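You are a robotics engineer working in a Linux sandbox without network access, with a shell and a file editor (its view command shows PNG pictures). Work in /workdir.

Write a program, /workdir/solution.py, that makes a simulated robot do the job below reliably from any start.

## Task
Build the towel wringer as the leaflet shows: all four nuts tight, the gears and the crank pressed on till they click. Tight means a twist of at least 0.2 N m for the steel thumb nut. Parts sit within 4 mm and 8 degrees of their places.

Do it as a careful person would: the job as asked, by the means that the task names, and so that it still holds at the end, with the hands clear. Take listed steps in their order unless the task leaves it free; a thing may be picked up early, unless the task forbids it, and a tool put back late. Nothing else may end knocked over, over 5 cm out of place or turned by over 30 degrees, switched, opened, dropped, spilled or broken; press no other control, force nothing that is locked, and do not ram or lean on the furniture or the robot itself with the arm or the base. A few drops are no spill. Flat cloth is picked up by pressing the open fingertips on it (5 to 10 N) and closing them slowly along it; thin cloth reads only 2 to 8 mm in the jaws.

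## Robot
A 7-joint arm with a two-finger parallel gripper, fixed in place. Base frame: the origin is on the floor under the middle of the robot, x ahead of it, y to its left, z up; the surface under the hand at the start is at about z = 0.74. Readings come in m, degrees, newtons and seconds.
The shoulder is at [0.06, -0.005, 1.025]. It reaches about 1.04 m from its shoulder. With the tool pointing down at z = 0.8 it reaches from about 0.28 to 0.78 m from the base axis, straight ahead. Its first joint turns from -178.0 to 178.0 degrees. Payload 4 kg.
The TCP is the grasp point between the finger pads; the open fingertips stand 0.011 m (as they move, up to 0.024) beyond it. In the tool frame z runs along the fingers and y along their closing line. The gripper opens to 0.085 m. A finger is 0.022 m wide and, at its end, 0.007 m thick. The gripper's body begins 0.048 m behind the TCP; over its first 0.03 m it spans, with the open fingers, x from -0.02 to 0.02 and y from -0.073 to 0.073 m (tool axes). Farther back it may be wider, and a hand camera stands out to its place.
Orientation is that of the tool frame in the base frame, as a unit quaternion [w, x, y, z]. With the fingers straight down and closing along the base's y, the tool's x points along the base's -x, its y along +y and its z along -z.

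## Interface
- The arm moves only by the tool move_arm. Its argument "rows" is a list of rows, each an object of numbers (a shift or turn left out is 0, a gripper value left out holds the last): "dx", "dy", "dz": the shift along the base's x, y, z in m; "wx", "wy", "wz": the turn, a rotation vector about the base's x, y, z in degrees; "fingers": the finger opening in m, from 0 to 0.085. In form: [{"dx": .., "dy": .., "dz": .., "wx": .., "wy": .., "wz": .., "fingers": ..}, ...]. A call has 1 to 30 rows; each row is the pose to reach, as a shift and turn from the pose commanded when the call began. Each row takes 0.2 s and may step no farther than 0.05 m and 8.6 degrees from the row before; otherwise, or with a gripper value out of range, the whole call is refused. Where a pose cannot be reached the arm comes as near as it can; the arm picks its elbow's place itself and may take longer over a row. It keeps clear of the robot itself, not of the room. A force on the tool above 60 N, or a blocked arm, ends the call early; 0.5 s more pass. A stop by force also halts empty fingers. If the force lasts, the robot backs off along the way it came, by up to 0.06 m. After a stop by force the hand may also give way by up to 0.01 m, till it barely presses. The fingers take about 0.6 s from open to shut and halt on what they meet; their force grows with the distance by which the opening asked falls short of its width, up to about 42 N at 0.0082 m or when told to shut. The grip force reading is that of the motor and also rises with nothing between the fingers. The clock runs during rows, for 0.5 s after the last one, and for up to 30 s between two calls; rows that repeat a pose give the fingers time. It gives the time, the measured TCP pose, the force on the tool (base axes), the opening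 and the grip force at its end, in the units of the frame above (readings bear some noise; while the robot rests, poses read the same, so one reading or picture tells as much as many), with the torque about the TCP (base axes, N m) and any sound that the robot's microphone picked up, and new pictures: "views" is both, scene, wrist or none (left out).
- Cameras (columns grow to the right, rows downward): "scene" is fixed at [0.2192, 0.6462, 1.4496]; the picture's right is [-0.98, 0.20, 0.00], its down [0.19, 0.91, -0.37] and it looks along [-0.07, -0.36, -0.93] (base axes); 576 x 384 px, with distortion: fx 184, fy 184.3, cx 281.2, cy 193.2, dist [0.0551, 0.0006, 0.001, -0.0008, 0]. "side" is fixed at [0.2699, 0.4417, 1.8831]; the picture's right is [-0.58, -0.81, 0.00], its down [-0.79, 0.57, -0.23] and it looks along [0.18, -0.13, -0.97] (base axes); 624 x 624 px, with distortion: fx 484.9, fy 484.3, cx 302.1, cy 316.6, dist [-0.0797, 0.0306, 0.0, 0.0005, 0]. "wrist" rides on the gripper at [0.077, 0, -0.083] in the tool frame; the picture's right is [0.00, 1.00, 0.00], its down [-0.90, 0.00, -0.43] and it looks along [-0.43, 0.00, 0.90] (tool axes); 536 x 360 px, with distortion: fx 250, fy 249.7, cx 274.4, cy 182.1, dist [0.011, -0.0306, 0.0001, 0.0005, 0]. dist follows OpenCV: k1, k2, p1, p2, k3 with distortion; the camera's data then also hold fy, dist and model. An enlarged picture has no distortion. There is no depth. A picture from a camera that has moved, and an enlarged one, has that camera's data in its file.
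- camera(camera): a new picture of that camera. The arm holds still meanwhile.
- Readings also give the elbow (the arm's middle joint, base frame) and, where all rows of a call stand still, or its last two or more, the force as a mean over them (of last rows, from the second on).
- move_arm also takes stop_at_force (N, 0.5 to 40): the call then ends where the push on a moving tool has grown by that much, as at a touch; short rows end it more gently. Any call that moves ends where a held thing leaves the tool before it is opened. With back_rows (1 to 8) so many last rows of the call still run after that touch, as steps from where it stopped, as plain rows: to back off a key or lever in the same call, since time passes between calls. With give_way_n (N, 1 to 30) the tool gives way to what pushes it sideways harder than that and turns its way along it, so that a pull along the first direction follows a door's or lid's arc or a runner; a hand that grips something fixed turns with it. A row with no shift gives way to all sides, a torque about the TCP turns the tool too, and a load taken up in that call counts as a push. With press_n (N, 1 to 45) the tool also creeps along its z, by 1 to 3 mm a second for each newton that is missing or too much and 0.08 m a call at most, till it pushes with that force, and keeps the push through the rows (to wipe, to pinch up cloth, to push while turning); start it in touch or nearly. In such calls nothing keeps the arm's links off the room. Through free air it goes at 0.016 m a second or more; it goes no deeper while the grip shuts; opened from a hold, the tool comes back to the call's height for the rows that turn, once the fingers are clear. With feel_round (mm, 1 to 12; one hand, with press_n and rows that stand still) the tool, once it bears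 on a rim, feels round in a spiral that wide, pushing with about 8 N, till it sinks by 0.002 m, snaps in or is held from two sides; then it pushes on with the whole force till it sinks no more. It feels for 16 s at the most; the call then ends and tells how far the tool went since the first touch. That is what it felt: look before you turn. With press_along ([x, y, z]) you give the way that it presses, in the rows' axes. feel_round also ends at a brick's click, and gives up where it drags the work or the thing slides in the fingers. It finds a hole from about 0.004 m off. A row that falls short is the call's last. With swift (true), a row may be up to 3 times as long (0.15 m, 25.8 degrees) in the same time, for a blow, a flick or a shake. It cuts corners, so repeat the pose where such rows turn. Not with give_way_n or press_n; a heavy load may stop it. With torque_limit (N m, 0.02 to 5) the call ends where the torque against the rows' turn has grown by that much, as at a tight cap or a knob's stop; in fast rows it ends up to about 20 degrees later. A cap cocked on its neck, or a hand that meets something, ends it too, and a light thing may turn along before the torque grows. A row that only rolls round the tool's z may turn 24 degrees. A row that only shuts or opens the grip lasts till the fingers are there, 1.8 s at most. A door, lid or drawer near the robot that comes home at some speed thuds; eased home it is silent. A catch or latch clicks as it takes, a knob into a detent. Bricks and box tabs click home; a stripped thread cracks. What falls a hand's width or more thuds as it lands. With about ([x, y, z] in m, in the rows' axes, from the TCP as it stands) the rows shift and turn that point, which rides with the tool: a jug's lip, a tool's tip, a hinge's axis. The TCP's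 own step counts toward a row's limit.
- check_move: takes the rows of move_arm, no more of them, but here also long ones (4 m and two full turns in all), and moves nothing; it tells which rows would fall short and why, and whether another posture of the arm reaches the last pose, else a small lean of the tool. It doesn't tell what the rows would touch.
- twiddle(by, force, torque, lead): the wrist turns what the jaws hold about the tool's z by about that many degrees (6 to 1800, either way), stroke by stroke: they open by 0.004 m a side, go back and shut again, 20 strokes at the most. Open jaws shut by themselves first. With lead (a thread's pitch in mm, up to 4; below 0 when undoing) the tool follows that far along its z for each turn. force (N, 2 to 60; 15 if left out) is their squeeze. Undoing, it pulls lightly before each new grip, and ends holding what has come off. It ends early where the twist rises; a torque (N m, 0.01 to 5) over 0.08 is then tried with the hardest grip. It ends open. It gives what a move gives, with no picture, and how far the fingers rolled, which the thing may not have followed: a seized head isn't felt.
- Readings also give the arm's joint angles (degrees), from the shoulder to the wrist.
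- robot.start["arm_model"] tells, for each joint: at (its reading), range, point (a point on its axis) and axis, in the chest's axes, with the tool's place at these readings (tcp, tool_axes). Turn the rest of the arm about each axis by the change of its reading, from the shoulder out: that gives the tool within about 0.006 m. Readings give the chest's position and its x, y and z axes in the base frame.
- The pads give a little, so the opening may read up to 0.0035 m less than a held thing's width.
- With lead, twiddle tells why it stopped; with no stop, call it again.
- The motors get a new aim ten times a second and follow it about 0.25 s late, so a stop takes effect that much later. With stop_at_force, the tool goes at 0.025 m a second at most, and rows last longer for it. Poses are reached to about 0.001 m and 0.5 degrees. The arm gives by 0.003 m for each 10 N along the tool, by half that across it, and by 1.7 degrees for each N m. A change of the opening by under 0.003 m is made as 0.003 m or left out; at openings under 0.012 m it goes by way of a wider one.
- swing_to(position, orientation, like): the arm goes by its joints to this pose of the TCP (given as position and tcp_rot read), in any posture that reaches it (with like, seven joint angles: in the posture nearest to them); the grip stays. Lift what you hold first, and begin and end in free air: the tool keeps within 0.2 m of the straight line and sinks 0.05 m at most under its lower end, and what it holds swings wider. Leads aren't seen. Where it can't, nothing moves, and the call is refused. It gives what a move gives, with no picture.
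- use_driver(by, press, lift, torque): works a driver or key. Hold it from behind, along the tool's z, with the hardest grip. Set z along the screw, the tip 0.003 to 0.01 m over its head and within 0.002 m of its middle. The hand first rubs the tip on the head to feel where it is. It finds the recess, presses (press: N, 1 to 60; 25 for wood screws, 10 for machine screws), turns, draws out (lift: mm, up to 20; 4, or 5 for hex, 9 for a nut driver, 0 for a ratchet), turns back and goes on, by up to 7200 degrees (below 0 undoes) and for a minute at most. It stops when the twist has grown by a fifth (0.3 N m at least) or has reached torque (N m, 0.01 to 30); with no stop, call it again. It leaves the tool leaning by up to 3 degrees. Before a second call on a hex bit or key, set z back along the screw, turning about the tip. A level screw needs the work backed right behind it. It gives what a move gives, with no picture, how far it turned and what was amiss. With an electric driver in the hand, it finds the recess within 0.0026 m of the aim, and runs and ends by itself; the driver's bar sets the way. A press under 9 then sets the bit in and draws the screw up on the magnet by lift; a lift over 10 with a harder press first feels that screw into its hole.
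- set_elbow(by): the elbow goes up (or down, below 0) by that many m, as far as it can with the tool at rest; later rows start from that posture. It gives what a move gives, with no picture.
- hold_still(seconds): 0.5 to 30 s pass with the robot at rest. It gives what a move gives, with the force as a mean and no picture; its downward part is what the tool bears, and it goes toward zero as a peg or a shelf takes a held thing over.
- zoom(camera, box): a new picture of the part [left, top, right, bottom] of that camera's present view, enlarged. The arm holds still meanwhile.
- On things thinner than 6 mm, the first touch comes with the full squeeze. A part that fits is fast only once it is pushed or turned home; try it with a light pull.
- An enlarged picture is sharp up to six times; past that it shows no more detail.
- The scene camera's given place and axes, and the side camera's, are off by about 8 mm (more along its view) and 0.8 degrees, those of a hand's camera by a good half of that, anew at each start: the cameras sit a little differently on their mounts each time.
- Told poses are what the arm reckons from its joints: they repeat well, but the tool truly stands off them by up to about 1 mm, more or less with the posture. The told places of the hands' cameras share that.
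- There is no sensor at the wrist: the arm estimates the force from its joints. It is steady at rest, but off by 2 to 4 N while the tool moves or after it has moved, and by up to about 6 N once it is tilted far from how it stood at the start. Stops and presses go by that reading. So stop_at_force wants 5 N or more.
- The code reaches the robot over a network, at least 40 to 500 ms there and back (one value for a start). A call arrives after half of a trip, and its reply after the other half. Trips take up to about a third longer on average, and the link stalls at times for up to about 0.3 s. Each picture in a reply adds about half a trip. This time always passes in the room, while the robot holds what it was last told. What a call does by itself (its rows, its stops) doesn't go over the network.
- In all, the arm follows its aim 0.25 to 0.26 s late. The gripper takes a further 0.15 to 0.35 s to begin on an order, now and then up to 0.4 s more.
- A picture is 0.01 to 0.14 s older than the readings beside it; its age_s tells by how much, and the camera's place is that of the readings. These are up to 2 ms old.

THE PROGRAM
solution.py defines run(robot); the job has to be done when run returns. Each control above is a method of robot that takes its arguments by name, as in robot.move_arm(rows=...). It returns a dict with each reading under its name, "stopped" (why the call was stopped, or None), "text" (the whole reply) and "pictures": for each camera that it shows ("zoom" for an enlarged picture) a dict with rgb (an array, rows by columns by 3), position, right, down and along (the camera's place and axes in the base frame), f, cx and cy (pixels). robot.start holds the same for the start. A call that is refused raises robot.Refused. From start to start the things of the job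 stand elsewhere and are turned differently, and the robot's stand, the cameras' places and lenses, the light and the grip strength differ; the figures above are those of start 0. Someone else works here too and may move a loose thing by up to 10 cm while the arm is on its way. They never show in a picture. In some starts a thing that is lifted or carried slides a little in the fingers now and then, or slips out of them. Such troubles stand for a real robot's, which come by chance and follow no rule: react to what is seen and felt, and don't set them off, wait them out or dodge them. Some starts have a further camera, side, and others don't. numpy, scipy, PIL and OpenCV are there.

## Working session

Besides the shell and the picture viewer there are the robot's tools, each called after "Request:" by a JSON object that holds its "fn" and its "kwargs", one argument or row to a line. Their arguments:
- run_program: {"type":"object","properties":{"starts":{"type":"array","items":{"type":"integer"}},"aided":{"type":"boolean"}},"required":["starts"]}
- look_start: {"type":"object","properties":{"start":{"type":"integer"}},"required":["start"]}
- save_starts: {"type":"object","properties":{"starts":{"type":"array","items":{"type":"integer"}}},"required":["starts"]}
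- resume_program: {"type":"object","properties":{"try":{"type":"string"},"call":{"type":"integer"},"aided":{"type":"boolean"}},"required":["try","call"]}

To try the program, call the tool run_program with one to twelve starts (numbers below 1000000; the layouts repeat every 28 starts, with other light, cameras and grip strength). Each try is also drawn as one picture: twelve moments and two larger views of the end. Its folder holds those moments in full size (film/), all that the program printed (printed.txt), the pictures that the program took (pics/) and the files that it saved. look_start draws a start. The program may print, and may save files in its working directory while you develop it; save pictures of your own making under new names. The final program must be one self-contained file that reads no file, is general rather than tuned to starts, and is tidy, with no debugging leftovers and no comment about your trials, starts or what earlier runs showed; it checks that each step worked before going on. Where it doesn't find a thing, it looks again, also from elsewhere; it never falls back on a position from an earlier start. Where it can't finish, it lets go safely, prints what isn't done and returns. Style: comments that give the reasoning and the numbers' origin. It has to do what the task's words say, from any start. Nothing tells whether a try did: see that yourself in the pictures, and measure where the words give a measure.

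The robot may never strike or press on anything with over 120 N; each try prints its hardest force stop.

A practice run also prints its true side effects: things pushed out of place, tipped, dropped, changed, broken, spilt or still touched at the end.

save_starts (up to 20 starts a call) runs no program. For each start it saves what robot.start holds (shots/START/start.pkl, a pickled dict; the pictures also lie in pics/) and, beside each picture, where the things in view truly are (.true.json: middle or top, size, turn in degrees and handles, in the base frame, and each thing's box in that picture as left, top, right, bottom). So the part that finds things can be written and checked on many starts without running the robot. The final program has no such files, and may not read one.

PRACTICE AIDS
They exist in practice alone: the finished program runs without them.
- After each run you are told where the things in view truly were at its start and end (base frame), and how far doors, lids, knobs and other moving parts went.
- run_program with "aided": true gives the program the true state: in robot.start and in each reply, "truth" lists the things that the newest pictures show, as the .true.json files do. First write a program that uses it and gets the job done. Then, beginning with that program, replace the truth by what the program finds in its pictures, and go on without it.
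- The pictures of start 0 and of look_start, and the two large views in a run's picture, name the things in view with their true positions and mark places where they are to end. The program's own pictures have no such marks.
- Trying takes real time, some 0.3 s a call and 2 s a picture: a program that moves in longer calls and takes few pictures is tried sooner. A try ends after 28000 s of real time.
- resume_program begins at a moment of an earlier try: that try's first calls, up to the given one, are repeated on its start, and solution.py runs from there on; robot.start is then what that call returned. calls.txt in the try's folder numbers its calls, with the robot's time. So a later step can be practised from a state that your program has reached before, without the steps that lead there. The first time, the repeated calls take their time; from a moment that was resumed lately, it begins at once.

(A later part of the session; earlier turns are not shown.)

```bash
cd /workdir && cat src/c_parts.py src/d_arm.py
```

```text
# ---------------------------------------------------------------------------------------------
# The kit. Sizes were measured by fitting these shapes to enlarged pictures from several sides.
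# ---------------------------------------------------------------------------------------------

SIDES = (1, -1)
CORNERS = tuple(itertools.product(SIDES, SIDES))


def slab(half_x, half_y, bottom, top):
    return Box((-half_x, half_x), (-half_y, half_y), (bottom, top))


def mirrored(xs, ys, zs):
    """A box and those of its mirror images in x and y that differ from it."""
    spans = {(tuple(sorted(s * np.array(xs))), tuple(sorted(t * np.array(ys)))) for s, t in CORNERS}
    return [Box(x, y, zs) for x, y in sorted(spans)]


def lathe(*profile, at=(0, 0)):
    """A turned piece with the given (z, radius) profile."""
    return [Rod((*at, a[0]), (*at, b[0]), a[1], b[1])
            for a, b in zip(profile, profile[1:]) if a[0] != b[0]]


def holes(places, radius, *heights):
    return [((*place, z), Z, radius) for place in places for z in heights]


class Kind:
    """What is known of one kind of thing.

    body maps materials to the solids by which it is sought; the first one leads the search.
    details are further solids. period is the turn about its z that leaves it unchanged (0 if it
    is round). It is laid out turned by laid, with its lowest point raised over the table; tipped
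    lists the other turns in which it can come to rest.
    """

    def __init__(self, name, count, body, details=(), rims=(), period=180, step=1.5,
                 laid=(0 * Z,), raised=0, tipped=(), skin=None):
        self.name, self.count, self.period = name, count, period
        solids = [solid for group in body.values() for solid in group]
        self.shape = Shape(solids + list(details), rims, step)
        self.rough = Shape(solids, rims, self.shape.radius / 7)
        self.skin = skin or {name: self.inside(group) for name, group in body.items()}
        self.anchor = np.mean(next(iter(self.skin.values())), axis=0)
        self.laid = [self.resting(turn(rotvec), raised) for rotvec in laid]
        self.rests = [self.resting(turn(rotvec), 0) for rotvec in (*laid, *tipped)]

    @staticmethod
    def inside(solids):
        shape = Shape(solids, step=100)
        points = np.random.default_rng(0).uniform(shape.corners.min(0), shape.corners.max(0),
                                                  (1500, 3))
        return points[shape.distance(points) < -0.5][:30]

    def resting(self, pose, height):
        return shift(z=height - apply(pose, self.shape.corners)[:, 2].min()) @ pose


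UPRIGHT_X, STUD_Y, PEG_Y = 100, 28, 66.1
STUDS = [(s * UPRIGHT_X, t * STUD_Y) for s, t in CORNERS]
PEGS = [(s * UPRIGHT_X, t * PEG_Y) for s, t in CORNERS]

FRAME = Kind(
    "frame", 1, step=4,
    body={"green": [slab(125, 70, 0, 10.3), *mirrored((92.2, 107.8), (-35.6, 35.6), (1, 64.3)),
                    *mirrored((92.2, 107.8), (12.8, 35.6), (64.3, 152.5)),
                    *mirrored((92.2, 107.8), (35.6, 84.7), (84, 94.3))]},
    details=[*mirrored((82.8, 85.6), (-32, 32), (1, 14.3)),
             *mirrored((24.6, 82.8), (29.2, 32), (1, 14.3)),
             *[rod for at in STUDS for rod in
               lathe((152.5, 6), (180, 6), (180, 2.9), (200.5, 2.9), (202, 2), at=at)],
             *[rod for at in PEGS for rod in lathe((94.3, 2.8), (106, 2.8), (108, 1.6), at=at)]])
PAN = Kind(
    "drip pan", 1, step=2, tipped=(180 * X, 90 * X),
    body={"grey": [slab(76, 23, 0, 1.6), *mirrored((-76, 76), (25.8, 27), (1.6, 21.5)),
                   *mirrored((78.8, 80), (-23, 23), (1.6, 21.5))]})
BLOCK = Kind(
    "bearing block", 2, step=1, tipped=(90 * X, 90 * Y, 180 * X),
    body={"brass": [slab(11.35, 11.85, 0, 11.7), *mirrored((-11.35, 11.35), (6.7, 11.85), (11.7, 26)),
                    *mirrored((8.7, 11.35), (11.85, 16.9), (0, 26))]})
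LOWER_ROLLER = Kind(
    "lower roller", 1, period=0, step=2, laid=(90 * Y,), raised=6,
    body={"white": lathe((-86, 22), (86, 22))},
    details=[*lathe((-113.5, 5.9), (-88, 5.9), (-88, 20), (-86, 22)),
             *lathe((86, 22), (88, 20), (88, 5.9), (113.5, 5.9), (113.5, 5), (127.5, 5),
                    (127.5, 4), (142.5, 4), (143.5, 3))])
UPPER_ROLLER = Kind(
    "upper roller", 1, period=0, step=2, laid=(90 * Y,), raised=6,
    body={"blue": lathe((-86, 22), (86, 22))},
    details=[*[rod for s in SIDES for rod in lathe(*[(s * z, r) for z, r in (
                 (86, 22), (88, 20), (88, 15), (90.3, 15), (90.3, 11.7), (109, 11.7), (109, 5.9),
                 (113.5, 5.9))])],
             *lathe((113.5, 5), (123.5, 5), (124.5, 4))])
BOARD = Kind(
    "feed board", 2, step=2, raised=18.3, body={"wood": [slab(113, 22, 0, 8)]},
    rims=holes([(s * UPRIGHT_X, 0) for s in SIDES], 3.8, 0, 8))
SADDLE = Kind(
    "pressure saddle", 2, step=1, tipped=(90 * X, 90 * Y, 143 * X, 128 * Y, 180 * X),
    body={"white": [slab(11.4, 11.9, 4.7, 13.8), *mirrored((8.7, 11.4), (11.9, 16.9), (4.7, 13.8)),
                    *lathe((13.8, 4.9), (22, 4.9))]},
    details=[*mirrored((-8.6, 8.6), (8, 11.8), (0, 4.7)), *lathe((22, 4.9), (24, 3.5))])
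SPRING = Kind(
    "spring", 2, period=0, step=1, tipped=(90 * Y,),
    body={"red": lathe((1, 8.7), (25, 8.7))}, rims=holes([(0, 0)], 5.4, 1, 25))
BRIDGE = Kind(
    "bridge", 1, step=2, raised=18.3, rims=holes(STUDS, 3.9, 0, 8),
    body={"green": [slab(86.3, 16, 0, 8), *mirrored((86.3, 114), (-39.9, 39.9), (0, 8))]})
NUT = Kind(
    "thumb nut", 4, period=0, step=1, tipped=(90 * Y,),
    body={"grey": lathe((0, 12.4), (14.6, 12.4))}, rims=holes([(0, 0)], 3.2, 0, 14.6),
    skin={"hole": np.array([14 * Z]), "grey": ring(14 * Z, Z, 8, np.inf)[0]})
GEAR = Kind(
    "gear", 2, period=0, body={"black": lathe((0, 22.6), (10, 22.6))},
    rims=holes([(0, 0)], 5.3, 0, 10))
CRANK = Kind(
    "crank", 1, period=360, laid=(90 * X, -90 * X, 0 * X), rims=holes([(0, 0)], 4.1, 0, 16),
    body={"brown": lathe((13, 9), (45, 9.4), at=(61, 0)),
          "green": [*lathe((0, 11), (16, 11)), Box((8, 61), (-7, 7), (0, 7))]},
    details=[*lathe((0, 7), (7, 7), (7, 6), (13, 9), at=(61, 0)),
             *lathe((45, 9.4), (56, 5.9), at=(61, 0))])

# The rollers look alike end for end but for these shaft ends, which take the gears.
SHAFT_ENDS = {LOWER_ROLLER: Shape(lathe((128, 4), (143, 4)), step=1),
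              UPPER_ROLLER: Shape(lathe((115, 5), (124, 5)), step=1)}

# An A3 sheet that leans back by 30 degrees, ruled into three rows.
LEAFLET = Kind(
    "leaflet", 1, period=360, step=10, laid=(60 * X,),
    body={"print": [Box((-210, 210), (0, 297), (-1.5, 0)), Box((-203, 203), (8, 94), (0, 0.2)),
                    Box((-203, 203), (181, 267), (0, 0.2))]},
    skin={"print": np.array([(x, y, 0) for x in range(-175, 176, 25) for y in (25, 70)])})

# What stays on the table, in the axes of the thing that it bears.
FIXTURES = {
    LEAFLET: Shape([Box((-210, 210), (0, 297), (-120, -2))], step=10),
    BRIDGE: Shape([slab(60, 24, -18, -14), *mirrored((47, 60), (-24, 24), (-14, 0))], step=4),
    BOARD: Shape([slab(70, 24, -18, -14), *mirrored((57, 70), (-38, 38), (-14, 0))], step=4),
    **dict.fromkeys(SHAFT_ENDS, Shape([Box((14, 28), (-40, 40), (-68, 68))], step=4))}

# The large ones come first, as each find hides its pixels from the later searches.
KINDS = (FRAME, LEAFLET, BRIDGE, UPPER_ROLLER, LOWER_ROLLER, BOARD, CRANK, GEAR, BLOCK, SPRING,
         PAN, SADDLE, NUT)


def scan(view, kind, rest):
    """Likely poses, with their scores, of a kind that lies as rest does."""
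    blockers = view.hand + view.blockers
    view = view.halved if kind.shape.radius > 100 else view
    free = ~view.silhouette(blockers)
    anchor = apply(rest, kind.anchor)
    scale = view.scale(view.on_level(view.middle, anchor[2])[0])
    material, points = next(iter(kind.skin.items()))
    girth = max(0.3, 0.3 * scale * np.median(np.std(points, axis=0)))
    like = cv2.GaussianBlur(view.paint(material) * free, (0, 0), girth)
    edgy = cv2.GaussianBlur(view.edge_maps.max(0) * free, (0, 0), 0.4 * scale * kind.shape.radius)
    stride = 2 if len(points) > 1 else 1
    spots = view.on_level(
        stride * np.argwhere(((like > 0.45) & (edgy > 0.08))[::stride, ::stride])[:, ::-1],
        anchor[2])
    spots = spots[norm(spots - SHOULDER, axis=1) < 1200]
    # What is hidden or outside the picture counts neither for nor much against a pose.
    layers = [np.where(free, layer, 0.2) for layer in view.edge_maps]
    layers += [np.where(free, view.paint(name), 0.3) for name in kind.skin]
    layers = np.pad(np.float32(layers), ((0, 0), (1, 1), (1, 1)), constant_values=0.25)
    period = kind.period if abs(rest[2, 2]) > 0.99 else 360 if kind.period else 180
    yaws = np.arange(0, max(period, 1), np.degrees(2.5 / (scale * kind.shape.radius)))
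    found = []
    # Within a tile the outline is seen from much the same side.
    tiles = (spots[:, :2] // 150) @ (1, 100)
    for tile in (spots[tiles == key] for key in np.unique(tiles)):
        moves = np.float32((tile - tile.mean(0)) @ view.pose[:3, :3]).T[:, :, None]

        def gather(points, layer):
            x, y, z = moves + np.float32((points - view.eye) @ view.pose[:3, :3]).T[:, None]
            column, row = (
                (along / z * np.float32(focal) + np.float32(middle + 1.5)).clip(0, int(size) + 1)
                .astype(np.int32) for along, focal, middle, size
                in zip((x, y), view.focal, view.middle, view.size))
            return layers.take((np.int32(layer) * layers.shape[1] + row) * layers.shape[2]
                               + column).mean(1)

        for yaw in yaws:
            pose = shift(*tile.mean(0)) @ turn(yaw * Z) @ shift(*-anchor) @ rest
            if kind is LEAFLET and abs(wrap(heading(pose[:, 1]) - heading(tile[0]))) > 50:
                continue        # it stands facing the reader
            points, _, normals = view.trace(kind.rough, pose)
            some = slice(None, None, len(points) // 70 + 1)
            score = gather(points[some], np.round(heading(normals[some].T) / 22.5) % 8)
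            for layer, skin in enumerate(kind.skin.values(), 8):
                score *= gather(apply(pose, skin), layer) ** (1 / len(kind.skin))
            found += [(score[k], tile[k], yaw)
                      for k in np.argsort(-score)[:max(3, 200 // len(yaws))] if score[k] > 0.08]
    peaks = []
    for score, spot, yaw in sorted(found, key=lambda item: -item[0]):
        if all(norm(spot - other) > 15 or abs(wrap(yaw - turned, period or 1)) > 40
               for _, other, turned in peaks):
            peaks.append((score, spot, yaw))
            if len(peaks) == kind.count + 3:
                break
    return [(score, shift(*spot) @ turn(yaw * Z) @ shift(*-anchor) @ rest)
            for score, spot, yaw in peaks]


def likeness(views, kind, pose):
    """How well (0-1) the colours at a pose suit the kind."""
    shares = []
    for name, skin in kind.skin.items():
        values = []
        for view in views:
            points = apply(pose, skin)
            column, row = view.project(points[view.sees(points)]).round().astype(int).T
            values += list(view.paint(name)[row, column])
        shares.append(np.mean(values) if values else 0.3)
    return np.prod(shares) ** (1 / len(shares))


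def candidates(views, kind, rests):
    """Poses of a kind that the views bear out together, the best first, with their scores."""
    found = []
    guesses = [guess for view in views for rest in rests for guess in scan(view, kind, rest)]
    for _, guess in sorted(guesses, key=lambda item: -item[0])[:6 + 6 * kind.count]:
        pose, support = fit(views, kind.shape, guess, (5, 5, 1, 0.01, 0.01, 8), (6, 4, 2))
        found.append((support * likeness(views, kind, pose), pose))
    return sorted(found, key=lambda item: -item[0])


# ---------------------------------------------------------------------------------------------
# The arm and the hand.
# ---------------------------------------------------------------------------------------------

# The lengths follow from robot.start["arm_model"]; the limits are its ranges less a reserve.
SHOULDER = np.array([60.0, 0.0, 1025.0])
UPPER_ARM, FOREARM, WRIST_TO_TCP = 420.8, 314.3, 309.5
JOINT_LIMITS = np.array([170, 120, 170, 140, 160, 112, 160])
STRAIGHTEST_ELBOW = 12

# The hand camera's nominal pose in the tool frame, for choosing where to look from.
CAMERA = from_axes(Y, (-0.903, 0, -0.429), (-0.429, 0, 0.903), (77, 0, -83))
FINGERS_DOWN = turn(180 * X)
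WIDE_OPEN = 85


class Trouble(Exception):
    """A step did not work out; the message tells what was seen or felt."""


def fingertip(opening):
    """How far the fingertips stand beyond the TCP: they swing on links 57 mm long."""
    return 24 - 57.15 * (0.9945 - np.sqrt(1 - ((opening / 2 - 6) / 57.15) ** 2))


@lru_cache(maxsize=None)
def finger_shape(opening):
    tip, half = fingertip(opening), opening / 2
    return Shape([*mirrored((-11, 11), (half, half + 7.5), (tip - 38, tip)),
                  *mirrored((-8, 8), (half + 7, half + 15), (tip - 38, tip - 6)),
                  *mirrored((-14, 14), (half + 1, half + 32), (tip - 64, tip - 36)),
                  *mirrored((-20, 20), (0.6 * half, 62 + 0.13 * opening), (-110, tip - 59)),
                  slab(20, 40, -110, -68)], step=5)


# The gripping faces of the open fingers, as the camera shows them.
PAD_FACES = Shape(mirrored((-11, 11), (42.85, 42.9), (-26.5, 10.9)), step=1)


# The gripper's base, the wrist, and the camera housings on it.
WRIST_SHAPE = Shape([*lathe((-90, 39), (-135, 39), (-135, 48), (-360, 48)),
                     Box((38, 100), (-13, 13), (-130, -80)), Box((38, 80), (-47, 47), (-176, -137)),
                     Box((-54, -38), (-17, 17), (-136, -99))], step=10)


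def tool_pose(joints):
    pose = shift(*SHOULDER)
    for angle, axis, link in zip(joints, (Z, Y, -Z, Y, -Z, Y, -Z),
                                 (0, UPPER_ARM, 0, FOREARM, 0, WRIST_TO_TCP, 0)):
        pose = pose @ turn(angle * axis) @ shift(z=link)
    return pose @ turn(180 * Z)


def posture(pose, bend=1):
    """Joint angles for a tool pose, elbow up and wrist bent to the side bend; None if none."""
    wrist = pose[:3, 3] - WRIST_TO_TCP * pose[:3, 2] - SHOULDER
    cos = (wrist @ wrist - UPPER_ARM ** 2 - FOREARM ** 2) / (2 * UPPER_ARM * FOREARM)
    if abs(cos) > np.cos(np.radians(STRAIGHTEST_ELBOW)):
        return None
    bearing, elbow = heading(wrist), np.degrees(np.arccos(cos))
    shoulder = (heading((wrist[2], norm(wrist[:2])))
                - heading((UPPER_ARM + FOREARM * cos, FOREARM * np.sqrt(1 - cos ** 2))))
    rest = (turn(bearing * Z) @ turn((shoulder + elbow) * Y))[:3, :3].T @ pose[:3, :3]
    joints = np.array([bearing, shoulder, 0, elbow, -heading(bend * rest[:, 2]),
                       bend * angle_between(rest[:, 2], Z), heading(bend * rest[2])])
    return joints if np.all(np.abs(joints) <= JOINT_LIMITS) else None


def strain(joints):
    """How awkward a posture is: near a limit, with a stretched elbow or a straight wrist."""
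    return (np.sum((joints / JOINT_LIMITS) ** 6) + max(0, 1.6 - joints[3] / 25)
            + max(0, 3 - abs(joints[5]) / 8) + 0.5 * (joints[5] < 0))


def best_posture(pose):
    """The posture with the wrist bent the usual way, else the other one, else None."""
    usual = posture(pose)
    return posture(pose, -1) if usual is None else usual


def between(start, end, step, turn_step=8.0):
    """Poses evenly spaced on the straight way after start, up to end."""
    move, rotvec = end[:3, 3] - start[:3, 3], rotvec_of(end @ inv(start))
    count = max(1, int(np.ceil(max(norm(move) / step, norm(rotvec) / turn_step))))
    return [shift(*move * k / count) @ turn(rotvec * k / count, start[:3, 3]) @ start
            for k in range(1, count + 1)]


class Arm:
    """The robot's calls, in mm and poses.

    Rows count from the pose last commanded, which the arm only reaches to about 1 mm; so that
    pose is kept in aim, and taken from the readings only where the robot has set it itself.
    """

    def __init__(self, robot):
        self.robot, self.reply = robot, robot.start
        self.aim = self.pose

    @property
    def pose(self):
        pose = shift(*1000 * np.array(self.reply["position"]))
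        pose[:3, :3] = Rotation.from_quat(np.roll(self.reply["tcp_rot"], -1)).as_matrix()
        return pose

    @property
    def joints(self):
        return np.array(self.reply["joint angles"])

    @property
    def opening(self):
        return 1000 * self.reply["width"]

    @property
    def force(self):
        return np.array(self.reply.get("mean force", self.reply["wrist_force"]))

    def call(self, name, **arguments):
        """Make a call that moves the arm; gives why it was stopped, or None."""
        try:
            self.reply = getattr(self.robot, name)(**arguments)
        except self.robot.Refused as refusal:
            raise Trouble(f"{name} was refused: {refusal}") from None
        self.aim = self.pose
        return self.reply["stopped"]

    def follow(self, poses, opening=None, **options):
        for first in range(0, len(poses), 30):
            part, rows = poses[first:first + 30], []
            for pose in part:
                values = np.r_[(pose - self.aim)[:3, 3] / 1000, rotvec_of(pose @ inv(self.aim))]
                rows.append(dict(zip(("dx", "dy", "dz", "wx", "wy", "wz"), values.tolist())))
                if opening is not None:
                    rows[-1]["fingers"] = float(min(opening, WIDE_OPEN)) / 1000
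            if self.call("move_arm", rows=rows, **options):
                break
            if set(options) <= {"stop_at_force", "torque_limit"}:
                self.aim = part[-1]
        return self.reply["stopped"]

    def move(self, pose, step=30, turn_step=8.0, **options):
        """Go straight to a pose, step mm a row; the last row is doubled to let the arm settle."""
        return self.follow(between(self.aim, pose, step, turn_step) + [pose], **options)

    def grip(self, opening):
        self.follow([self.aim], opening)

    def swing(self, postures):
        """Go through postures that lie on a line in the joints."""
        poses = [tool_pose(joints) for joints in postures]
        quaternion = np.roll(Rotation.from_matrix(poses[-1][:3, :3]).as_quat(), 1)
        try:
            return self.call("swing_to", position=(poses[-1][:3, 3] / 1000).tolist(),
                             orientation=quaternion.tolist(), like=postures[-1].tolist())
        except Trouble:
            # Rows take the tool the same way, but leave the elbow's place to the arm.
            return self.follow([pose for start, end in zip([self.aim] + poses, poses)
                                for pose in between(start, end, 30)] + poses[-1:])
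```

```bash
cd /workdir && cat src/e_scene.py src/f_grasp.py
```

```text
# ---------------------------------------------------------------------------------------------
# What stands where, and the ways between.
# ---------------------------------------------------------------------------------------------

class Thing:
    def __init__(self, kind, pose):
        self.kind, self.pose = kind, pose
        self.built_in = None        # its pose in the frame's axes, once it is there

    @property
    def centre(self):
        return apply(self.pose, self.kind.shape.centre)


def gap(bodies, others, enough=30.0):
    """The least distance between two lists of (shape, pose), up to enough."""
    for first, second in itertools.product(bodies, others):
        apart = norm(apply(first[1], first[0].centre) - apply(second[1], second[0].centre))
        if apart < first[0].radius + second[0].radius + max(enough, 0):
            for (shape, pose), (other, other_pose) in ((first, second), (second, first)):
                points = apply(inv(pose) @ other_pose, other.feelers)
                near = np.all(np.abs(points - shape.centre) < shape.half + max(enough, 0), axis=1)
                if near.any():
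                    enough = min(enough, shape.distance(points[near]).min())
    return enough


def lowest(bodies):
    return min(apply(pose, shape.corners)[:, 2].min() for shape, pose in bodies)


def hand_bodies(pose, opening):
    return [(finger_shape(round(opening)), pose), (WRIST_SHAPE, pose)]


def around_shoulder(bearing, radius, height):
    return apply(turn(bearing * Z), (radius, 0, height)) + SHOULDER * (1, 1, 0)


def from_shoulder(point):
    """A point's bearing and level distance from the shoulder."""
    return heading(point - SHOULDER), norm((point - SHOULDER)[:2])


def looking(eye, target, roll=0):
    """The tool pose for a look from eye at target; unrolled, the camera is on the far side."""
    along = unit(target - eye)
    right = unit(np.cross(np.cross(along, np.cross(eye - SHOULDER, Z)), along))
    return from_axes(right, np.cross(along, right), along, eye) @ turn(roll * Z) @ inv(CAMERA)


def raised(pose, height, bend):
    """The posture for a pose taken up to a height, and in or out as far as the arm needs."""
    wrist = apply(pose, -WRIST_TO_TCP * Z)
    out = unit((wrist - SHOULDER) * (1, 1, 0))
    for way in (0, -10, -25, 25, -50, 50, -90, 90, -150):
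        joints = posture(shift(*way * out) @ shift(z=max(0, height - pose[2, 3])) @ pose, bend)
        if joints is not None:
            return joints
    return None


class Scene:
    def __init__(self):
        self.table = 740.0
        self.things = []
        self.fixtures = []      # (shape, pose) of the racks and of the leaflet's prop
        self.frame = None

    def of(self, kind):
        return [thing for thing in self.things if thing.kind is kind]

    def bodies(self, *left_out):
        return [(thing.kind.shape, thing.pose) for thing in self.things if thing not in left_out]

    def move(self, thing, pose):
        thing.pose = pose
        for other in self.things:
            if thing is self.frame and other.built_in is not None:
                other.pose = pose @ other.built_in

    def admits(self, thing):
        """Whether a new thing's place is not taken by a known one."""
        return (gap([(thing.kind.shape, thing.pose)], self.bodies(), 1) > -2
                and all(norm(thing.centre - other.centre) > 12 for other in self.things))

    def room(self, bodies, *left_out, enough=30.0):
        """How far some bodies keep from the table and from all on it, up to enough."""
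        return gap(bodies, self.bodies(*left_out) + self.fixtures,
                   min(enough, lowest(bodies) - self.table))


# ---------------------------------------------------------------------------------------------
# Where the parts go, and how to hold them for it.
# ---------------------------------------------------------------------------------------------

class Seat:
    """A part's place in the frame's axes; the gears are at the frame's +x end.

    The part comes in against the direction out, and can first catch on something entry mm from
    home. Where the hand can't follow it all the way, it may slide the last drop mm by itself.
    """

    def __init__(self, kind, pose, entry, drop=0, out=Z):
        self.kind, self.pose, self.entry, self.drop, self.out = kind, pose, entry, drop, out


LOWER_SHAFT, UPPER_SHAFT = shift(z=82) @ turn(90 * Y), shift(z=126) @ turn(90 * Y)

# In the leaflet's order. The heights are the parts' sizes added up.
SEATS = [Seat(PAN, shift(z=10.3), 4),
         *[Seat(BLOCK, shift(s * UPRIGHT_X, 0, 64.3), 88.2, drop=24) for s in SIDES],
         Seat(LOWER_ROLLER, LOWER_SHAFT, 30),
         *[Seat(BOARD, shift(0, s * PEG_Y, 94.3), 13.7) for s in SIDES],
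         Seat(UPPER_ROLLER, UPPER_SHAFT, 36),
         *[Seat(SADDLE, shift(s * UPRIGHT_X, 0, 134), 18.5, drop=10) for s in SIDES],
         *[Seat(SPRING, shift(s * UPRIGHT_X, 0, 146.8), 10.2) for s in SIDES],
         Seat(BRIDGE, shift(z=180), 22),
         *[Seat(NUT, shift(*at, 188), 14) for at in STUDS],
         Seat(GEAR, shift(113.5) @ LOWER_SHAFT, 30, out=X),
         Seat(GEAR, shift(113.5) @ UPPER_SHAFT, 11, out=X),
         Seat(CRANK, shift(127.5) @ LOWER_SHAFT, 16, out=X)]

Grasp = namedtuple("Grasp", "pose width point cost")    # pose: the tool's, in the part's axes
Plan = namedtuple("Plan", "cost grasp pick place")      # pick, place: (part's pose, play, drop)


def pinches(point, closing, approach, width, depths, cost=0.0, leans=range(-180, 180, 15),
            lean_cost=0.02):
    """Grasps round a point: leaning about the closing line, with the tips depths beyond it."""
    grasps = []
    for side, lean, (rank, depth) in itertools.product(SIDES, leans, enumerate(depths)):
        pose = (from_axes(np.cross(side * closing, approach), side * closing, approach, point)
                @ turn(lean * Y) @ shift(z=depth - fingertip(width)))
        grasps.append(Grasp(pose, width, np.array(point, float),
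                            cost + 0.5 * rank + lean_cost * min(abs(lean), 60)))
    return grasps


def bar_pinches(middle, along, approach, width, depths, offsets, rolls=(0,)):
    """Grasps across a long part, best near its middle and with one end in the camera's view."""
    grasps = []
    for offset, roll in itertools.product(offsets, rolls):
        rolled = apply(turn(roll * along), approach)
        for grasp in pinches(middle + offset * along, np.cross(rolled, along), rolled, width, depths,
                             abs(offset) / 30 + abs(roll) / 3, range(-50, 51, 10), 0.01):
            ends = apply(inv(grasp.pose @ CAMERA), middle + np.outer(SIDES, 110 * along))
            shown = np.any(np.abs(ends[:, 1]) < 0.66 * ends[:, 2])
            grasps.append(grasp._replace(cost=grasp.cost + 2 * (not shown)))
    return grasps


GRASPS = {
    PAN: bar_pinches(11 * Z, X, -Z, 54, (2, -2), (0, 15, 30)),
    BLOCK: (pinches(13 * Z, X, -Z, 23, (-2, 4)) + pinches(13 * Z, Y, -Z, 34, (4, -2), 1)
            + pinches(13 * Z, Z, X, 26, (4, -2), 1)),
    LOWER_ROLLER: bar_pinches(3 * Z, Z, X, 44, (12, 7), (0, 10, -10)),
    UPPER_ROLLER: bar_pinches(0 * Z, Z, X, 44, (12, 7), (0, 10, -10)),
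    BOARD: bar_pinches(4 * Z, X, -Z, 44, (8, 5, 2, -1), (0, 20, 35, 90),
                       (0, 6, -6, 12, -12, 18, -18, 24, -24, 28, -28)),
    SADDLE: pinches(9.3 * Z, X, -Z, 23, (2, -1)) + pinches(9.3 * Z, Y, -Z, 34, (4, -1), 1),
    SPRING: pinches(13 * Z, X, -Z, 17.5, (3, -1)),
    BRIDGE: bar_pinches(4 * Z, X, -Z, 32, (8, 5, 2, -1), (0, 15, 28)),
    NUT: pinches(7.3 * Z, X, -Z, 25.5, (3, 0, -3)),
    GEAR: pinches(5 * Z, X, -Z, 45, (3, 0, -2, -4)),
    CRANK: (pinches(8 * Z, Y, -Z, 22, (5, 1)) + pinches(18 * Z, X, -Z, 22, (4, 1), 1)
            + pinches(61 * X + 28 * Z, X, -Z, 18.5, (4, 0), 1)),
}


def likes(kind, pose):
    """The poses in which a kind looks the same as in this one."""
    return [pose @ turn(angle * Z) for angle in range(0, 360, kind.period or 10)]


def reaches(poses, grasp, steepest):
    """(effort, part's pose) for those of the poses at which the arm can hold the grasp."""
    found = []
    for pose in poses:
        tool = pose @ grasp.pose
        if tool[2, 2] < steepest:
            joints = best_posture(tool)
            if joints is not None:
                found.append((strain(joints) + 1 + tool[2, 2] + 3 * abs(tool[2, 1]), pose))
    return sorted(found, key=lambda item: item[0])


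def finger_play(scene, thing, pose, grasp, way, plays):
    """By how much the fingers can be open at a grasp and on the way from it; None if not at all."""
    for play in plays:
        opening = grasp.width + play
        tool = pose @ grasp.pose
        if (scene.room(hand_bodies(tool, grasp.width), thing, enough=2) >= 1.2
                and gap(hand_bodies(tool, opening), [(thing.kind.shape, pose)], 2) >= 0.5
                and all(scene.room(hand_bodies(shift(*share * way) @ tool, opening), thing,
                                   enough=2) >= 1.2 for share in (0, 0.1, 0.25, 0.6, 1))):
            return play
    return None


def plan_move(scene, thing, start, goal, seat=None):
    """The best Plan to take a thing from start to goal (its seat, or a place on the table)."""
    kind = thing.kind
    out = scene.frame.pose[:3, :3] @ seat.out if seat else Z
    starts, goals = likes(kind, start), likes(kind, goal)
    options = []
    for grasp in GRASPS[kind]:
        # A nut is turned about the tool's z; the crank is pushed on by its hub.
        if seat and (kind is NUT and grasp.pose[2, 2] > -0.999 or kind is CRANK and grasp.point[0]):
            continue
        picks = reaches(starts, grasp, -0.45)
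        places = reaches(goals, grasp, -0.45 * out[2] + 0.01) if picks else []
        if places:
            options.append((grasp.cost + picks[0][0] + places[0][0], grasp, picks, places))

    def first_pick(grasp, picks):
        for effort, pose in picks:
            back = -60 * (pose @ grasp.pose)[:3, 2]
            if best_posture(shift(*back) @ pose @ grasp.pose) is not None:
                play = finger_play(scene, thing, pose, grasp, back, (14, 9, 5))
                if play:
                    yield effort + (14 - play) / 8, (pose, play, 0)

    def first_place(grasp, places):
        way = out * (seat.entry + 30 if seat else 40)
        for effort, pose in places:
            if best_posture(shift(*way) @ pose @ grasp.pose) is not None:
                for drop in range(0, (seat.drop if seat else 0) + 1, 2):
                    play = finger_play(scene, thing, shift(z=drop) @ pose, grasp, way, (8,))
                    if play:
                        yield effort + drop / 12, (pose, play, drop)

    best = None
    for hope, grasp, picks, places in sorted(options, key=lambda item: item[0]):
        if best and hope > best.cost - 0.2:
            break
        pick = min(itertools.islice(first_pick(grasp, picks), 4), key=lambda p: p[0], default=None)
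        place = pick and next(first_place(grasp, places), None)
        if place and (not best or grasp.cost + pick[0] + place[0] < best.cost):
            best = Plan(grasp.cost + pick[0] + place[0], grasp, pick[1], place[1])
    return best
```

```bash
cd /workdir && cat src/g_look.py src/h_work.py
```

```text
# ---------------------------------------------------------------------------------------------
# Getting about and finding things.
# ---------------------------------------------------------------------------------------------

ON_TABLE = (5, 5, 0.7, 0.3, 0.3, 8)     # doubt about the pose of a thing that lies level
SURE = 0.22                             # edge support times colour likeness that counts as seen


class Scout:
    """Moves the hand through free air, and keeps the scene up to date with the hand's camera."""

    def __init__(self, robot):
        self.robot, self.arm, self.scene = robot, Arm(robot), Scene()
        self.held, self.hold = None, None       # the thing in the fingers, and its pose there
        self.mount = np.eye(4)
        picture = robot.camera(camera="wrist")["pictures"]["wrist"]
        # Above the fingers, most of the first picture is table.
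        self.white = np.median(picture["rgb"][60:240].reshape(-1, 3), axis=0)
        self.lens = View(picture, self.mount, self.white)
        self.camera = inv(self.arm.pose) @ self.lens.told

    def passable(self, poses, margin):
        for pose in poses:
            bodies = hand_bodies(pose, self.arm.opening)
            if self.held:
                bodies.append((self.held.kind.shape, pose @ self.hold))
            if self.scene.room(bodies, self.held, enough=margin) < margin:
                return False
        return True

    def travel(self, goal, opening=None):
        """Go up, over and down to a pose, no higher than the things on the way ask for."""
        arm, joints = self.arm, best_posture(goal)
        if joints is None:
            raise Trouble("a pose is out of reach")
        if opening is not None and abs(opening - arm.opening) > 1.5:
            arm.grip(opening)
        if np.abs(joints - arm.joints).max() < 30 and self.passable(between(arm.aim, goal, 12), 3):
            return self.freely(arm.move(goal))
        for height in self.scene.table + np.arange(70, 520, 30):
            up = raised(arm.aim, height, np.sign(arm.joints[5]) or 1)
            over = raised(goal, height, np.sign(joints[5]))
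            if height <= arm.aim[2, 3]:
                up, above = arm.joints, arm.aim
            elif up is not None:
                above = tool_pose(up)
            if up is None or over is None:
                continue
            postures = np.linspace(up, over, 2 + int(np.abs(over - up).max() / 2.5))
            poses = [tool_pose(joints) for joints in postures]
            if (self.passable(poses, 18) and self.passable(between(arm.aim, above, 12), 1)
                    and self.passable(between(poses[-1], goal, 12), 1)):
                break
        else:
            raise Trouble("there is no free way")
        if above is not arm.aim:
            self.freely(arm.move(above))
        # A swing goes straight in the joints, as was checked, only if it neither strays nor dips.
        stray = np.array([pose[:3, 3] for pose in poses])
        stray -= np.linspace(stray[0], stray[-1], len(stray))
        pieces = 1 + int(np.sqrt(max(norm(stray, axis=1).max() / 150, -stray[:, 2].min() / 35)))
        for piece in np.array_split(postures[1:], pieces):
            self.freely(arm.swing(piece))
        if norm((goal - arm.aim)[:3, 3]) > 2:
            self.freely(arm.move(goal, step=20))

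    @staticmethod
    def freely(stopped):
        if stopped:
            raise Trouble(f"a move through free air ended early ({stopped})")

    def pixel_of(self, point):
        self.lens.pose = self.arm.pose @ self.camera @ self.mount
        self.lens.hand = hand_bodies(self.arm.pose, self.arm.opening)[:1]
        return self.lens.project(point)

    def picture(self, target=None, radius=0):
        """A new view; with a target, enlarged to radius mm round it (six times at most)."""
        if target is None:
            picture = self.robot.camera(camera="wrist")["pictures"]["wrist"]
        else:
            middle, size = self.pixel_of(target), self.lens.size
            half = np.minimum(max(30, radius * self.lens.scale(target)) * size / size[1], size / 2)
            middle = np.clip(middle, half, size - half)
            box = np.r_[middle - half, middle + half].tolist()
            picture = self.robot.zoom(camera="wrist", box=box)["pictures"]["zoom"]
        view = View(picture, self.mount, self.white)
        view.hand = hand_bodies(self.arm.pose, self.arm.opening)[:1]
        return view

    def past(self, views, *left_out):
        """The views, knowing that all things but those left out may hide something."""
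        for view in views:
            view.blockers = self.scene.bodies(*left_out)
        return views

    def overview(self, bearing, radius):
        """A look at the table from 440 mm above it, where the hand clears all that stands there."""
        eye = around_shoulder(bearing, 260 + radius / 2, self.scene.table + 440)
        return looking(eye, around_shoulder(bearing, radius, self.scene.table))

    def find_frame(self):
        """Find the frame, and calibrate the camera's mount and the table's height on it."""
        guesses, rest = [], shift(z=self.scene.table)
        self.arm.grip(WIDE_OPEN)
        for count, bearing in enumerate((-10, 25, 60, 95, -45, -80)):
            self.freely(self.arm.swing([posture(self.overview(bearing, 520))]))
            view = self.picture()
            guesses += [(score * likeness([view], FRAME, pose), pose)
                        for score, pose in scan(view, FRAME, rest)]
            score, pose = max(guesses, key=lambda item: item[0], default=(0, None))
            log("frame", score)
            if count >= 2 and score > 0.12:
                break
        else:
            raise Trouble("the frame is not to be seen")
        middle = apply(pose, 110 * Z)
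        bearing, radius = from_shoulder(middle)
        views, pad_views = [], []
        for aside, nearer, roll in ((24, 90, 0), (0, 80, 75), (0, 30, 0), (-24, 90, 0), (0, 80, -75)):
            eye = around_shoulder(bearing + aside, max(420, radius - nearer), self.scene.table + 420)
            joints = posture(looking(eye, middle, roll))
            if joints is not None:
                self.freely(self.arm.swing([joints]))
                pad_views.append((self.picture(apply(self.arm.pose, -8 * Z), 40), self.arm.pose))
                pad_views[-1][0].hand = []
                views += [self.picture(apply(pose, (s * UPRIGHT_X, 0, 120)), 95) for s in SIDES]
        self.mount, pose = calibrate(views, FRAME.shape, pose, PAD_FACES, pad_views)
        pose, support = fit(views, FRAME.shape, pose, (1, 1, 1, 0.02, 0.02, 1), (1,))
        log("mount", self.mount[:3, 3], rotvec_of(self.mount), pose[:3, 3], heading(pose[:, 0]), support, len(views))
        if support < SURE:
            raise Trouble("the frame does not look as expected")
        self.scene.table, self.scene.frame = pose[2, 3], Thing(FRAME, pose)
        self.scene.things.append(self.scene.frame)

    def close_up(self, thing, views=(), doubt=ON_TABLE, reaches=(5, 3, 2, 1.2, 0.8)):
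        """Fit a thing in a new enlarged view and the given ones: its pose, score and all views."""
        kind = thing.kind
        views = self.past([*views, self.picture(thing.centre, kind.shape.radius + 6)], thing)
        if kind is CRANK:
            doubt = np.maximum(doubt, (0, 0, 0, 3, 3, 0))       # it lies on its hub and handle
        pose, _ = fit(views, kind.shape, thing.pose, doubt, reaches)
        _, support = fit(views[-1:], kind.shape, pose, doubt, ())
        log("close_up", kind.name, pose[:3, 3], (pose - thing.pose)[:3, 3], rotvec_of(pose @ inv(thing.pose)), "%.2f %.2f" % (support, likeness(views[-1:], kind, pose)))
        return pose, support * likeness(views[-1:], kind, pose), views

    def confirm(self, thing, stands):
        """Refine and score a guess in an enlarged view, from the stand that shows it best."""
        outline = apply(thing.pose, thing.kind.shape.corners)

        def merit(stand):
            return (stand[1].sees(outline, 10).mean() - norm(stand[1].eye - thing.centre) / 1500
                    + 0.03 * (norm((stand[0] - self.arm.pose)[:3, 3]) < 5))

        stand = max(stands, key=merit)[0]
        if norm((stand - self.arm.pose)[:3, 3]) > 5:
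            self.travel(stand)
        thing.pose, score, views = self.close_up(thing)
        if score > SURE and thing.kind in SHAFT_ENDS:
            end, ways = SHAFT_ENDS[thing.kind], [thing.pose, thing.pose @ turn(180 * X)]
            shown = [fit([self.picture(apply(way, end.centre), 30)], end, way, [0.3] * 6, (1,))[1]
                     for way in ways]
            log("ends", np.array(shown))
            thing.pose = ways[int(np.argmax(shown))]
            score = min(score, max(shown))
        return score

    def search(self, kinds, stands, fallen=False):
        """Add to the scene those missing things of the kinds that the stands' views show."""
        scene = self.scene
        for kind in kinds:
            if len(scene.of(kind)) == kind.count:
                continue
            rests = [shift(z=scene.table) @ rest for rest in kind.laid + kind.rests * fallen]
            tried = []
            for hint, pose in candidates(self.past([view for _, view in stands]), kind, rests):
                thing = Thing(kind, pose)
                plain = sum(score > 2 * SURE for score, _ in tried)
                if hint < 0.15 or len(scene.of(kind)) + plain >= kind.count:
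                    break
                near = [score for score, other in tried if norm(thing.centre - other.centre) < 15]
                if scene.admits(thing) and len(near) < 2 and sum(near) < 2 * SURE:
                    log("candidate", kind.name, "%.2f" % hint, thing.centre)
                    tried.append((hint if kind is LEAFLET else self.confirm(thing, stands), thing))
            for score, thing in sorted(tried, key=lambda item: -item[0]):
                if score > 1.4 * SURE and len(scene.of(kind)) < kind.count and scene.admits(thing):
                    scene.things.append(thing)
                    if kind in FIXTURES and not fallen:
                        scene.fixtures.append((FIXTURES[kind], thing.pose))

    def missing(self, kinds=KINDS):
        return [kind for kind in kinds if len(self.scene.of(kind)) < kind.count]

    def survey(self, kinds=KINDS, fallen=False):
        """Look over the whole table for what is missing, then again from farther out."""
        bearing, _ = from_shoulder(self.scene.frame.centre)
        rounds = ([(aside, 420) for aside in (-66, -44, -22, 0, 22, 44)]
                  + [(aside, 700) for aside in (32, 10, -12, -36)],
                  [(aside, 620) for aside in (-60, -25, 0, 20, 50)]
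                  + [(aside, 350) for aside in (66, 33, 11, -11, -33, -55, -85)])
        for places in rounds:
            if self.missing(kinds):
                stands = []
                for aside, out in places:
                    self.travel(self.overview(bearing + aside, out))
                    stands.append((self.arm.pose, self.picture()))
                self.search(kinds, stands, fallen)


# ---------------------------------------------------------------------------------------------
# Handling the parts.
# ---------------------------------------------------------------------------------------------

TOUCH = 7       # N; the force reading is off by up to 4 N while the arm moves


class Fitter(Scout):
    """Takes the parts and builds them in, checking each by eye and by feel."""

    def reach(self, pose, step=10):
        """Go to a pose as exactly as the arm can: it stops on a grid of 1 mm and 0.5 degrees."""
        arm = self.arm
        self.freely(arm.move(pose, step, 4))
        miss, twist = (pose - arm.pose)[:3, 3], rotvec_of(pose @ inv(arm.pose))
        log("reach miss", miss, twist)
        if np.abs(miss).max() > 0.6 or np.abs(twist).max() > 0.35:
            better = (shift(*np.round(miss)) @ turn(np.round(2 * twist) / 2, arm.aim[:3, 3])
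                      @ arm.aim)
            # A step of 1 mm falls short unless it comes at the end of a longer one.
            self.freely(arm.follow([better @ shift(z=-3), better, better]))
            arm.aim = pose
            log("   then", (pose - arm.pose)[:3, 3], rotvec_of(pose @ inv(arm.pose)))

    def feel(self, way, step, force=TOUCH):
        """Shift the tool by way, step mm a row, or till it touches; gives the mm left to go."""
        arm = self.arm
        end, left = arm.pose[:3, 3] + way, norm(way)
        for _ in range(3):
            before, stopped = left, arm.move(shift(*left * unit(way)) @ arm.aim, step,
                                             stop_at_force=force)
            left = (end - arm.pose[:3, 3]) @ unit(way)
            # The reading's drift can stop it too; only a real touch does so twice in one place.
            if not stopped or before - left < 1.5 or left < 2.5:
                break
            step = 1
        log("feel", way, "left %.1f" % left)
        return left

    def find_again(self, thing):
        """Look for a thing that is not where it was: nearby first, then all over the table."""
        scene, kind = self.scene, thing.kind
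        bearing, radius = from_shoulder(thing.centre)
        stands = []
        for aside in (8, -8):
            self.travel(self.overview(bearing + aside, np.clip(radius - 40, 400, 720)))
            self.arm.grip(WIDE_OPEN)
            stands.append((self.arm.pose, self.picture()))
        scene.things.remove(thing)
        self.search([kind], stands, fallen=True)
        self.survey([kind], fallen=True)

    def take(self, thing, plan):
        """Look closely at a thing from two sides, grip it as planned and lift it."""
        arm, grasp = self.arm, plan.grasp
        start, play, _ = plan.pick
        local = inv(thing.pose) @ start @ grasp.pose
        opening, views = grasp.width + play, []
        asides = [thing.pose @ local @ shift(*aside) for aside in (
            (-100, 0, -80), (-60, 0, -120), (0, 70, -110), (0, -70, -110), (60, 0, -110))]
        asides = [pose for pose in asides
                  if posture(pose) is not None and self.passable([pose], 15)][:1]
        for stand in asides + [thing.pose @ local @ shift(z=-55)]:
            self.travel(stand, opening)
            pose, score, views = self.close_up(thing, views, (4, 4, 1, 0.3, 0.3, 5))
            if score < SURE or norm((pose - thing.pose)[:3, 3]) > 6:
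                self.find_again(thing)
                raise Trouble("it was no longer where it had been seen")
            thing.pose = pose
        tool = thing.pose @ local
        self.reach(tool @ shift(z=-35))
        if self.feel(35 * tool[:3, 2], 4) > 2.5:
            arm.move(tool @ shift(z=-55), 10)
            raise Trouble("the fingers met something on their way to it")
        # The jaws centre it and square it up; along their faces it stays where it lay.
        off = apply(inv(arm.pose) @ thing.pose, grasp.point) - apply(inv(grasp.pose), grasp.point)
        self.held, self.grasp, self.hold = thing, grasp, shift(*off * (1, 0, 1)) @ inv(grasp.pose)
        arm.grip(0)
        log("gripped", thing.kind.name, arm.opening, off)
        self.check_grip()
        self.feel(8 * Z, 2, 20)
        above = raised(arm.aim, arm.aim[2, 3] + 30, np.sign(arm.joints[5]))
        arm.move(tool @ shift(z=-55) if above is None else tool_pose(above), 8)
        self.check_grip()
        self.measure_hold(self.views_of_hold())

    def check_grip(self):
        if not -5 < self.arm.opening - self.grasp.width < 3:
            raise Trouble(f"the fingers read {self.arm.opening:.0f} mm, not {self.grasp.width:.0f}")

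    def views_of_hold(self):
        """Views of the held thing and what is round it: of a long thing, also of its one end."""
        shape, pose = self.held.kind.shape, self.arm.pose @ self.hold
        if shape.radius < 70:
            return [self.picture(apply(pose, shape.centre), max(38, shape.radius + 5))]
        ends = apply(self.hold, np.outer(SIDES, 0.8 * shape.half * (shape.half > 70)))
        return [self.picture(), self.picture(apply(self.arm.pose, ends[np.argmax(ends[:, 0])]), 38)]

    def measure_hold(self, views):
        thing, tool = self.held, self.arm.pose
        basis = tool @ shift(*apply(self.hold, self.grasp.point))
        self.past(views, thing)
        loose, s = fit(views, thing.kind.shape, tool @ self.hold, (3, 1, 3, 2, 5, 2), (2, 1.2, 0.8, 0.6), basis)
        d = inv(basis) @ loose @ inv(tool @ self.hold) @ basis
        log("hold loose", d[:3, 3], rotvec_of(d), "%.2f" % s)
        pose, support = fit(views, thing.kind.shape, tool @ self.hold, (1, 0.5, 0.2, 0.5, 1, 0.5),
                            (2, 1.2, 0.8, 0.6), basis)
        d = inv(basis) @ pose @ inv(tool @ self.hold) @ basis
        log("hold tight", d[:3, 3], rotvec_of(d), "%.2f" % support)
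        self.hold, thing.pose = inv(tool) @ pose, pose

    def measure_frame(self, views, near):
        """Refine the frame's pose, above all near a point."""
        frame = self.scene.frame
        pose, support = fit(self.past(views, frame), FRAME.shape, frame.pose,
                            (1.5, 1.5, 0.5, 0.03, 0.03, 0.3), (2.5, 1.5, 1, 0.7), shift(*near))
        d = shift(*-near) @ pose @ inv(frame.pose) @ shift(*near)
        log("frame", d[:3, 3], rotvec_of(d), "%.2f" % support)
        self.scene.move(frame, pose)

    def let_go(self, play, way):
        self.arm.grip(self.grasp.width + play)
        self.held.pose, self.held = self.arm.pose @ self.hold, None
        self.feel(way, 5, 15)

    def build_in(self, seat):
        scene, arm = self.scene, self.arm
        plans = [(plan_move(scene, thing, thing.pose, scene.frame.pose @ seat.pose, seat), thing)
                 for thing in scene.of(seat.kind) if thing.built_in is None]
        plan, thing = min([item for item in plans if item[0]], key=lambda item: item[0].cost)
        goal, play, drop = plan.place
        log("plan", seat.kind.name, "%.1f" % plan.cost, thing.centre, plan.grasp.pose[:3, 3], plan.grasp.pose[:3, 2], plan.pick[1], drop)
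        home = inv(scene.frame.pose) @ goal
        self.take(thing, plan)

        def tool_at(height):
            return scene.frame.pose @ shift(*height * seat.out) @ home @ inv(self.hold)

        def height():
            return (inv(scene.frame.pose) @ arm.pose @ self.hold - home)[:3, 3] @ seat.out

        def show(tag):
            d = inv(scene.frame.pose) @ arm.pose @ self.hold
            log(tag, (d - home)[:3, 3], rotvec_of(d @ inv(home)))

        self.travel(tool_at(seat.entry + 30))
        for above in (12, 4):
            self.reach(tool_at(seat.entry + above))
            views = self.views_of_hold()
            self.measure_hold(views)
            self.measure_frame(views, thing.centre)
            show("hover")
        self.reach(tool_at(seat.entry + 3))
        show("start")
        out = scene.frame.pose[:3, :3] @ seat.out
        if self.feel(-8 * out, 1) > 2.5:
            show("caught")
            arm.follow([arm.aim] * 3, press_n=8, feel_round=3, press_along=(-out).tolist())
            log(arm.reply["text"][-300:])
            show("felt")
        if height() > drop + 5:
            self.feel((drop + 4 - height()) * out, 3)
        self.feel((drop - (0 if drop else 1.5) - height()) * out, 1)
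        show("down")
        self.finish(seat, show)
        self.let_go(play, out * 45)
        thing.pose = scene.frame.pose @ home
        pose, score, views = self.close_up(thing, (), (1, 1, 2, 1, 1, 1), (3, 2, 1.2, 0.8))
        thing.built_in = home

    def finish(self, seat, show):
        pass
```

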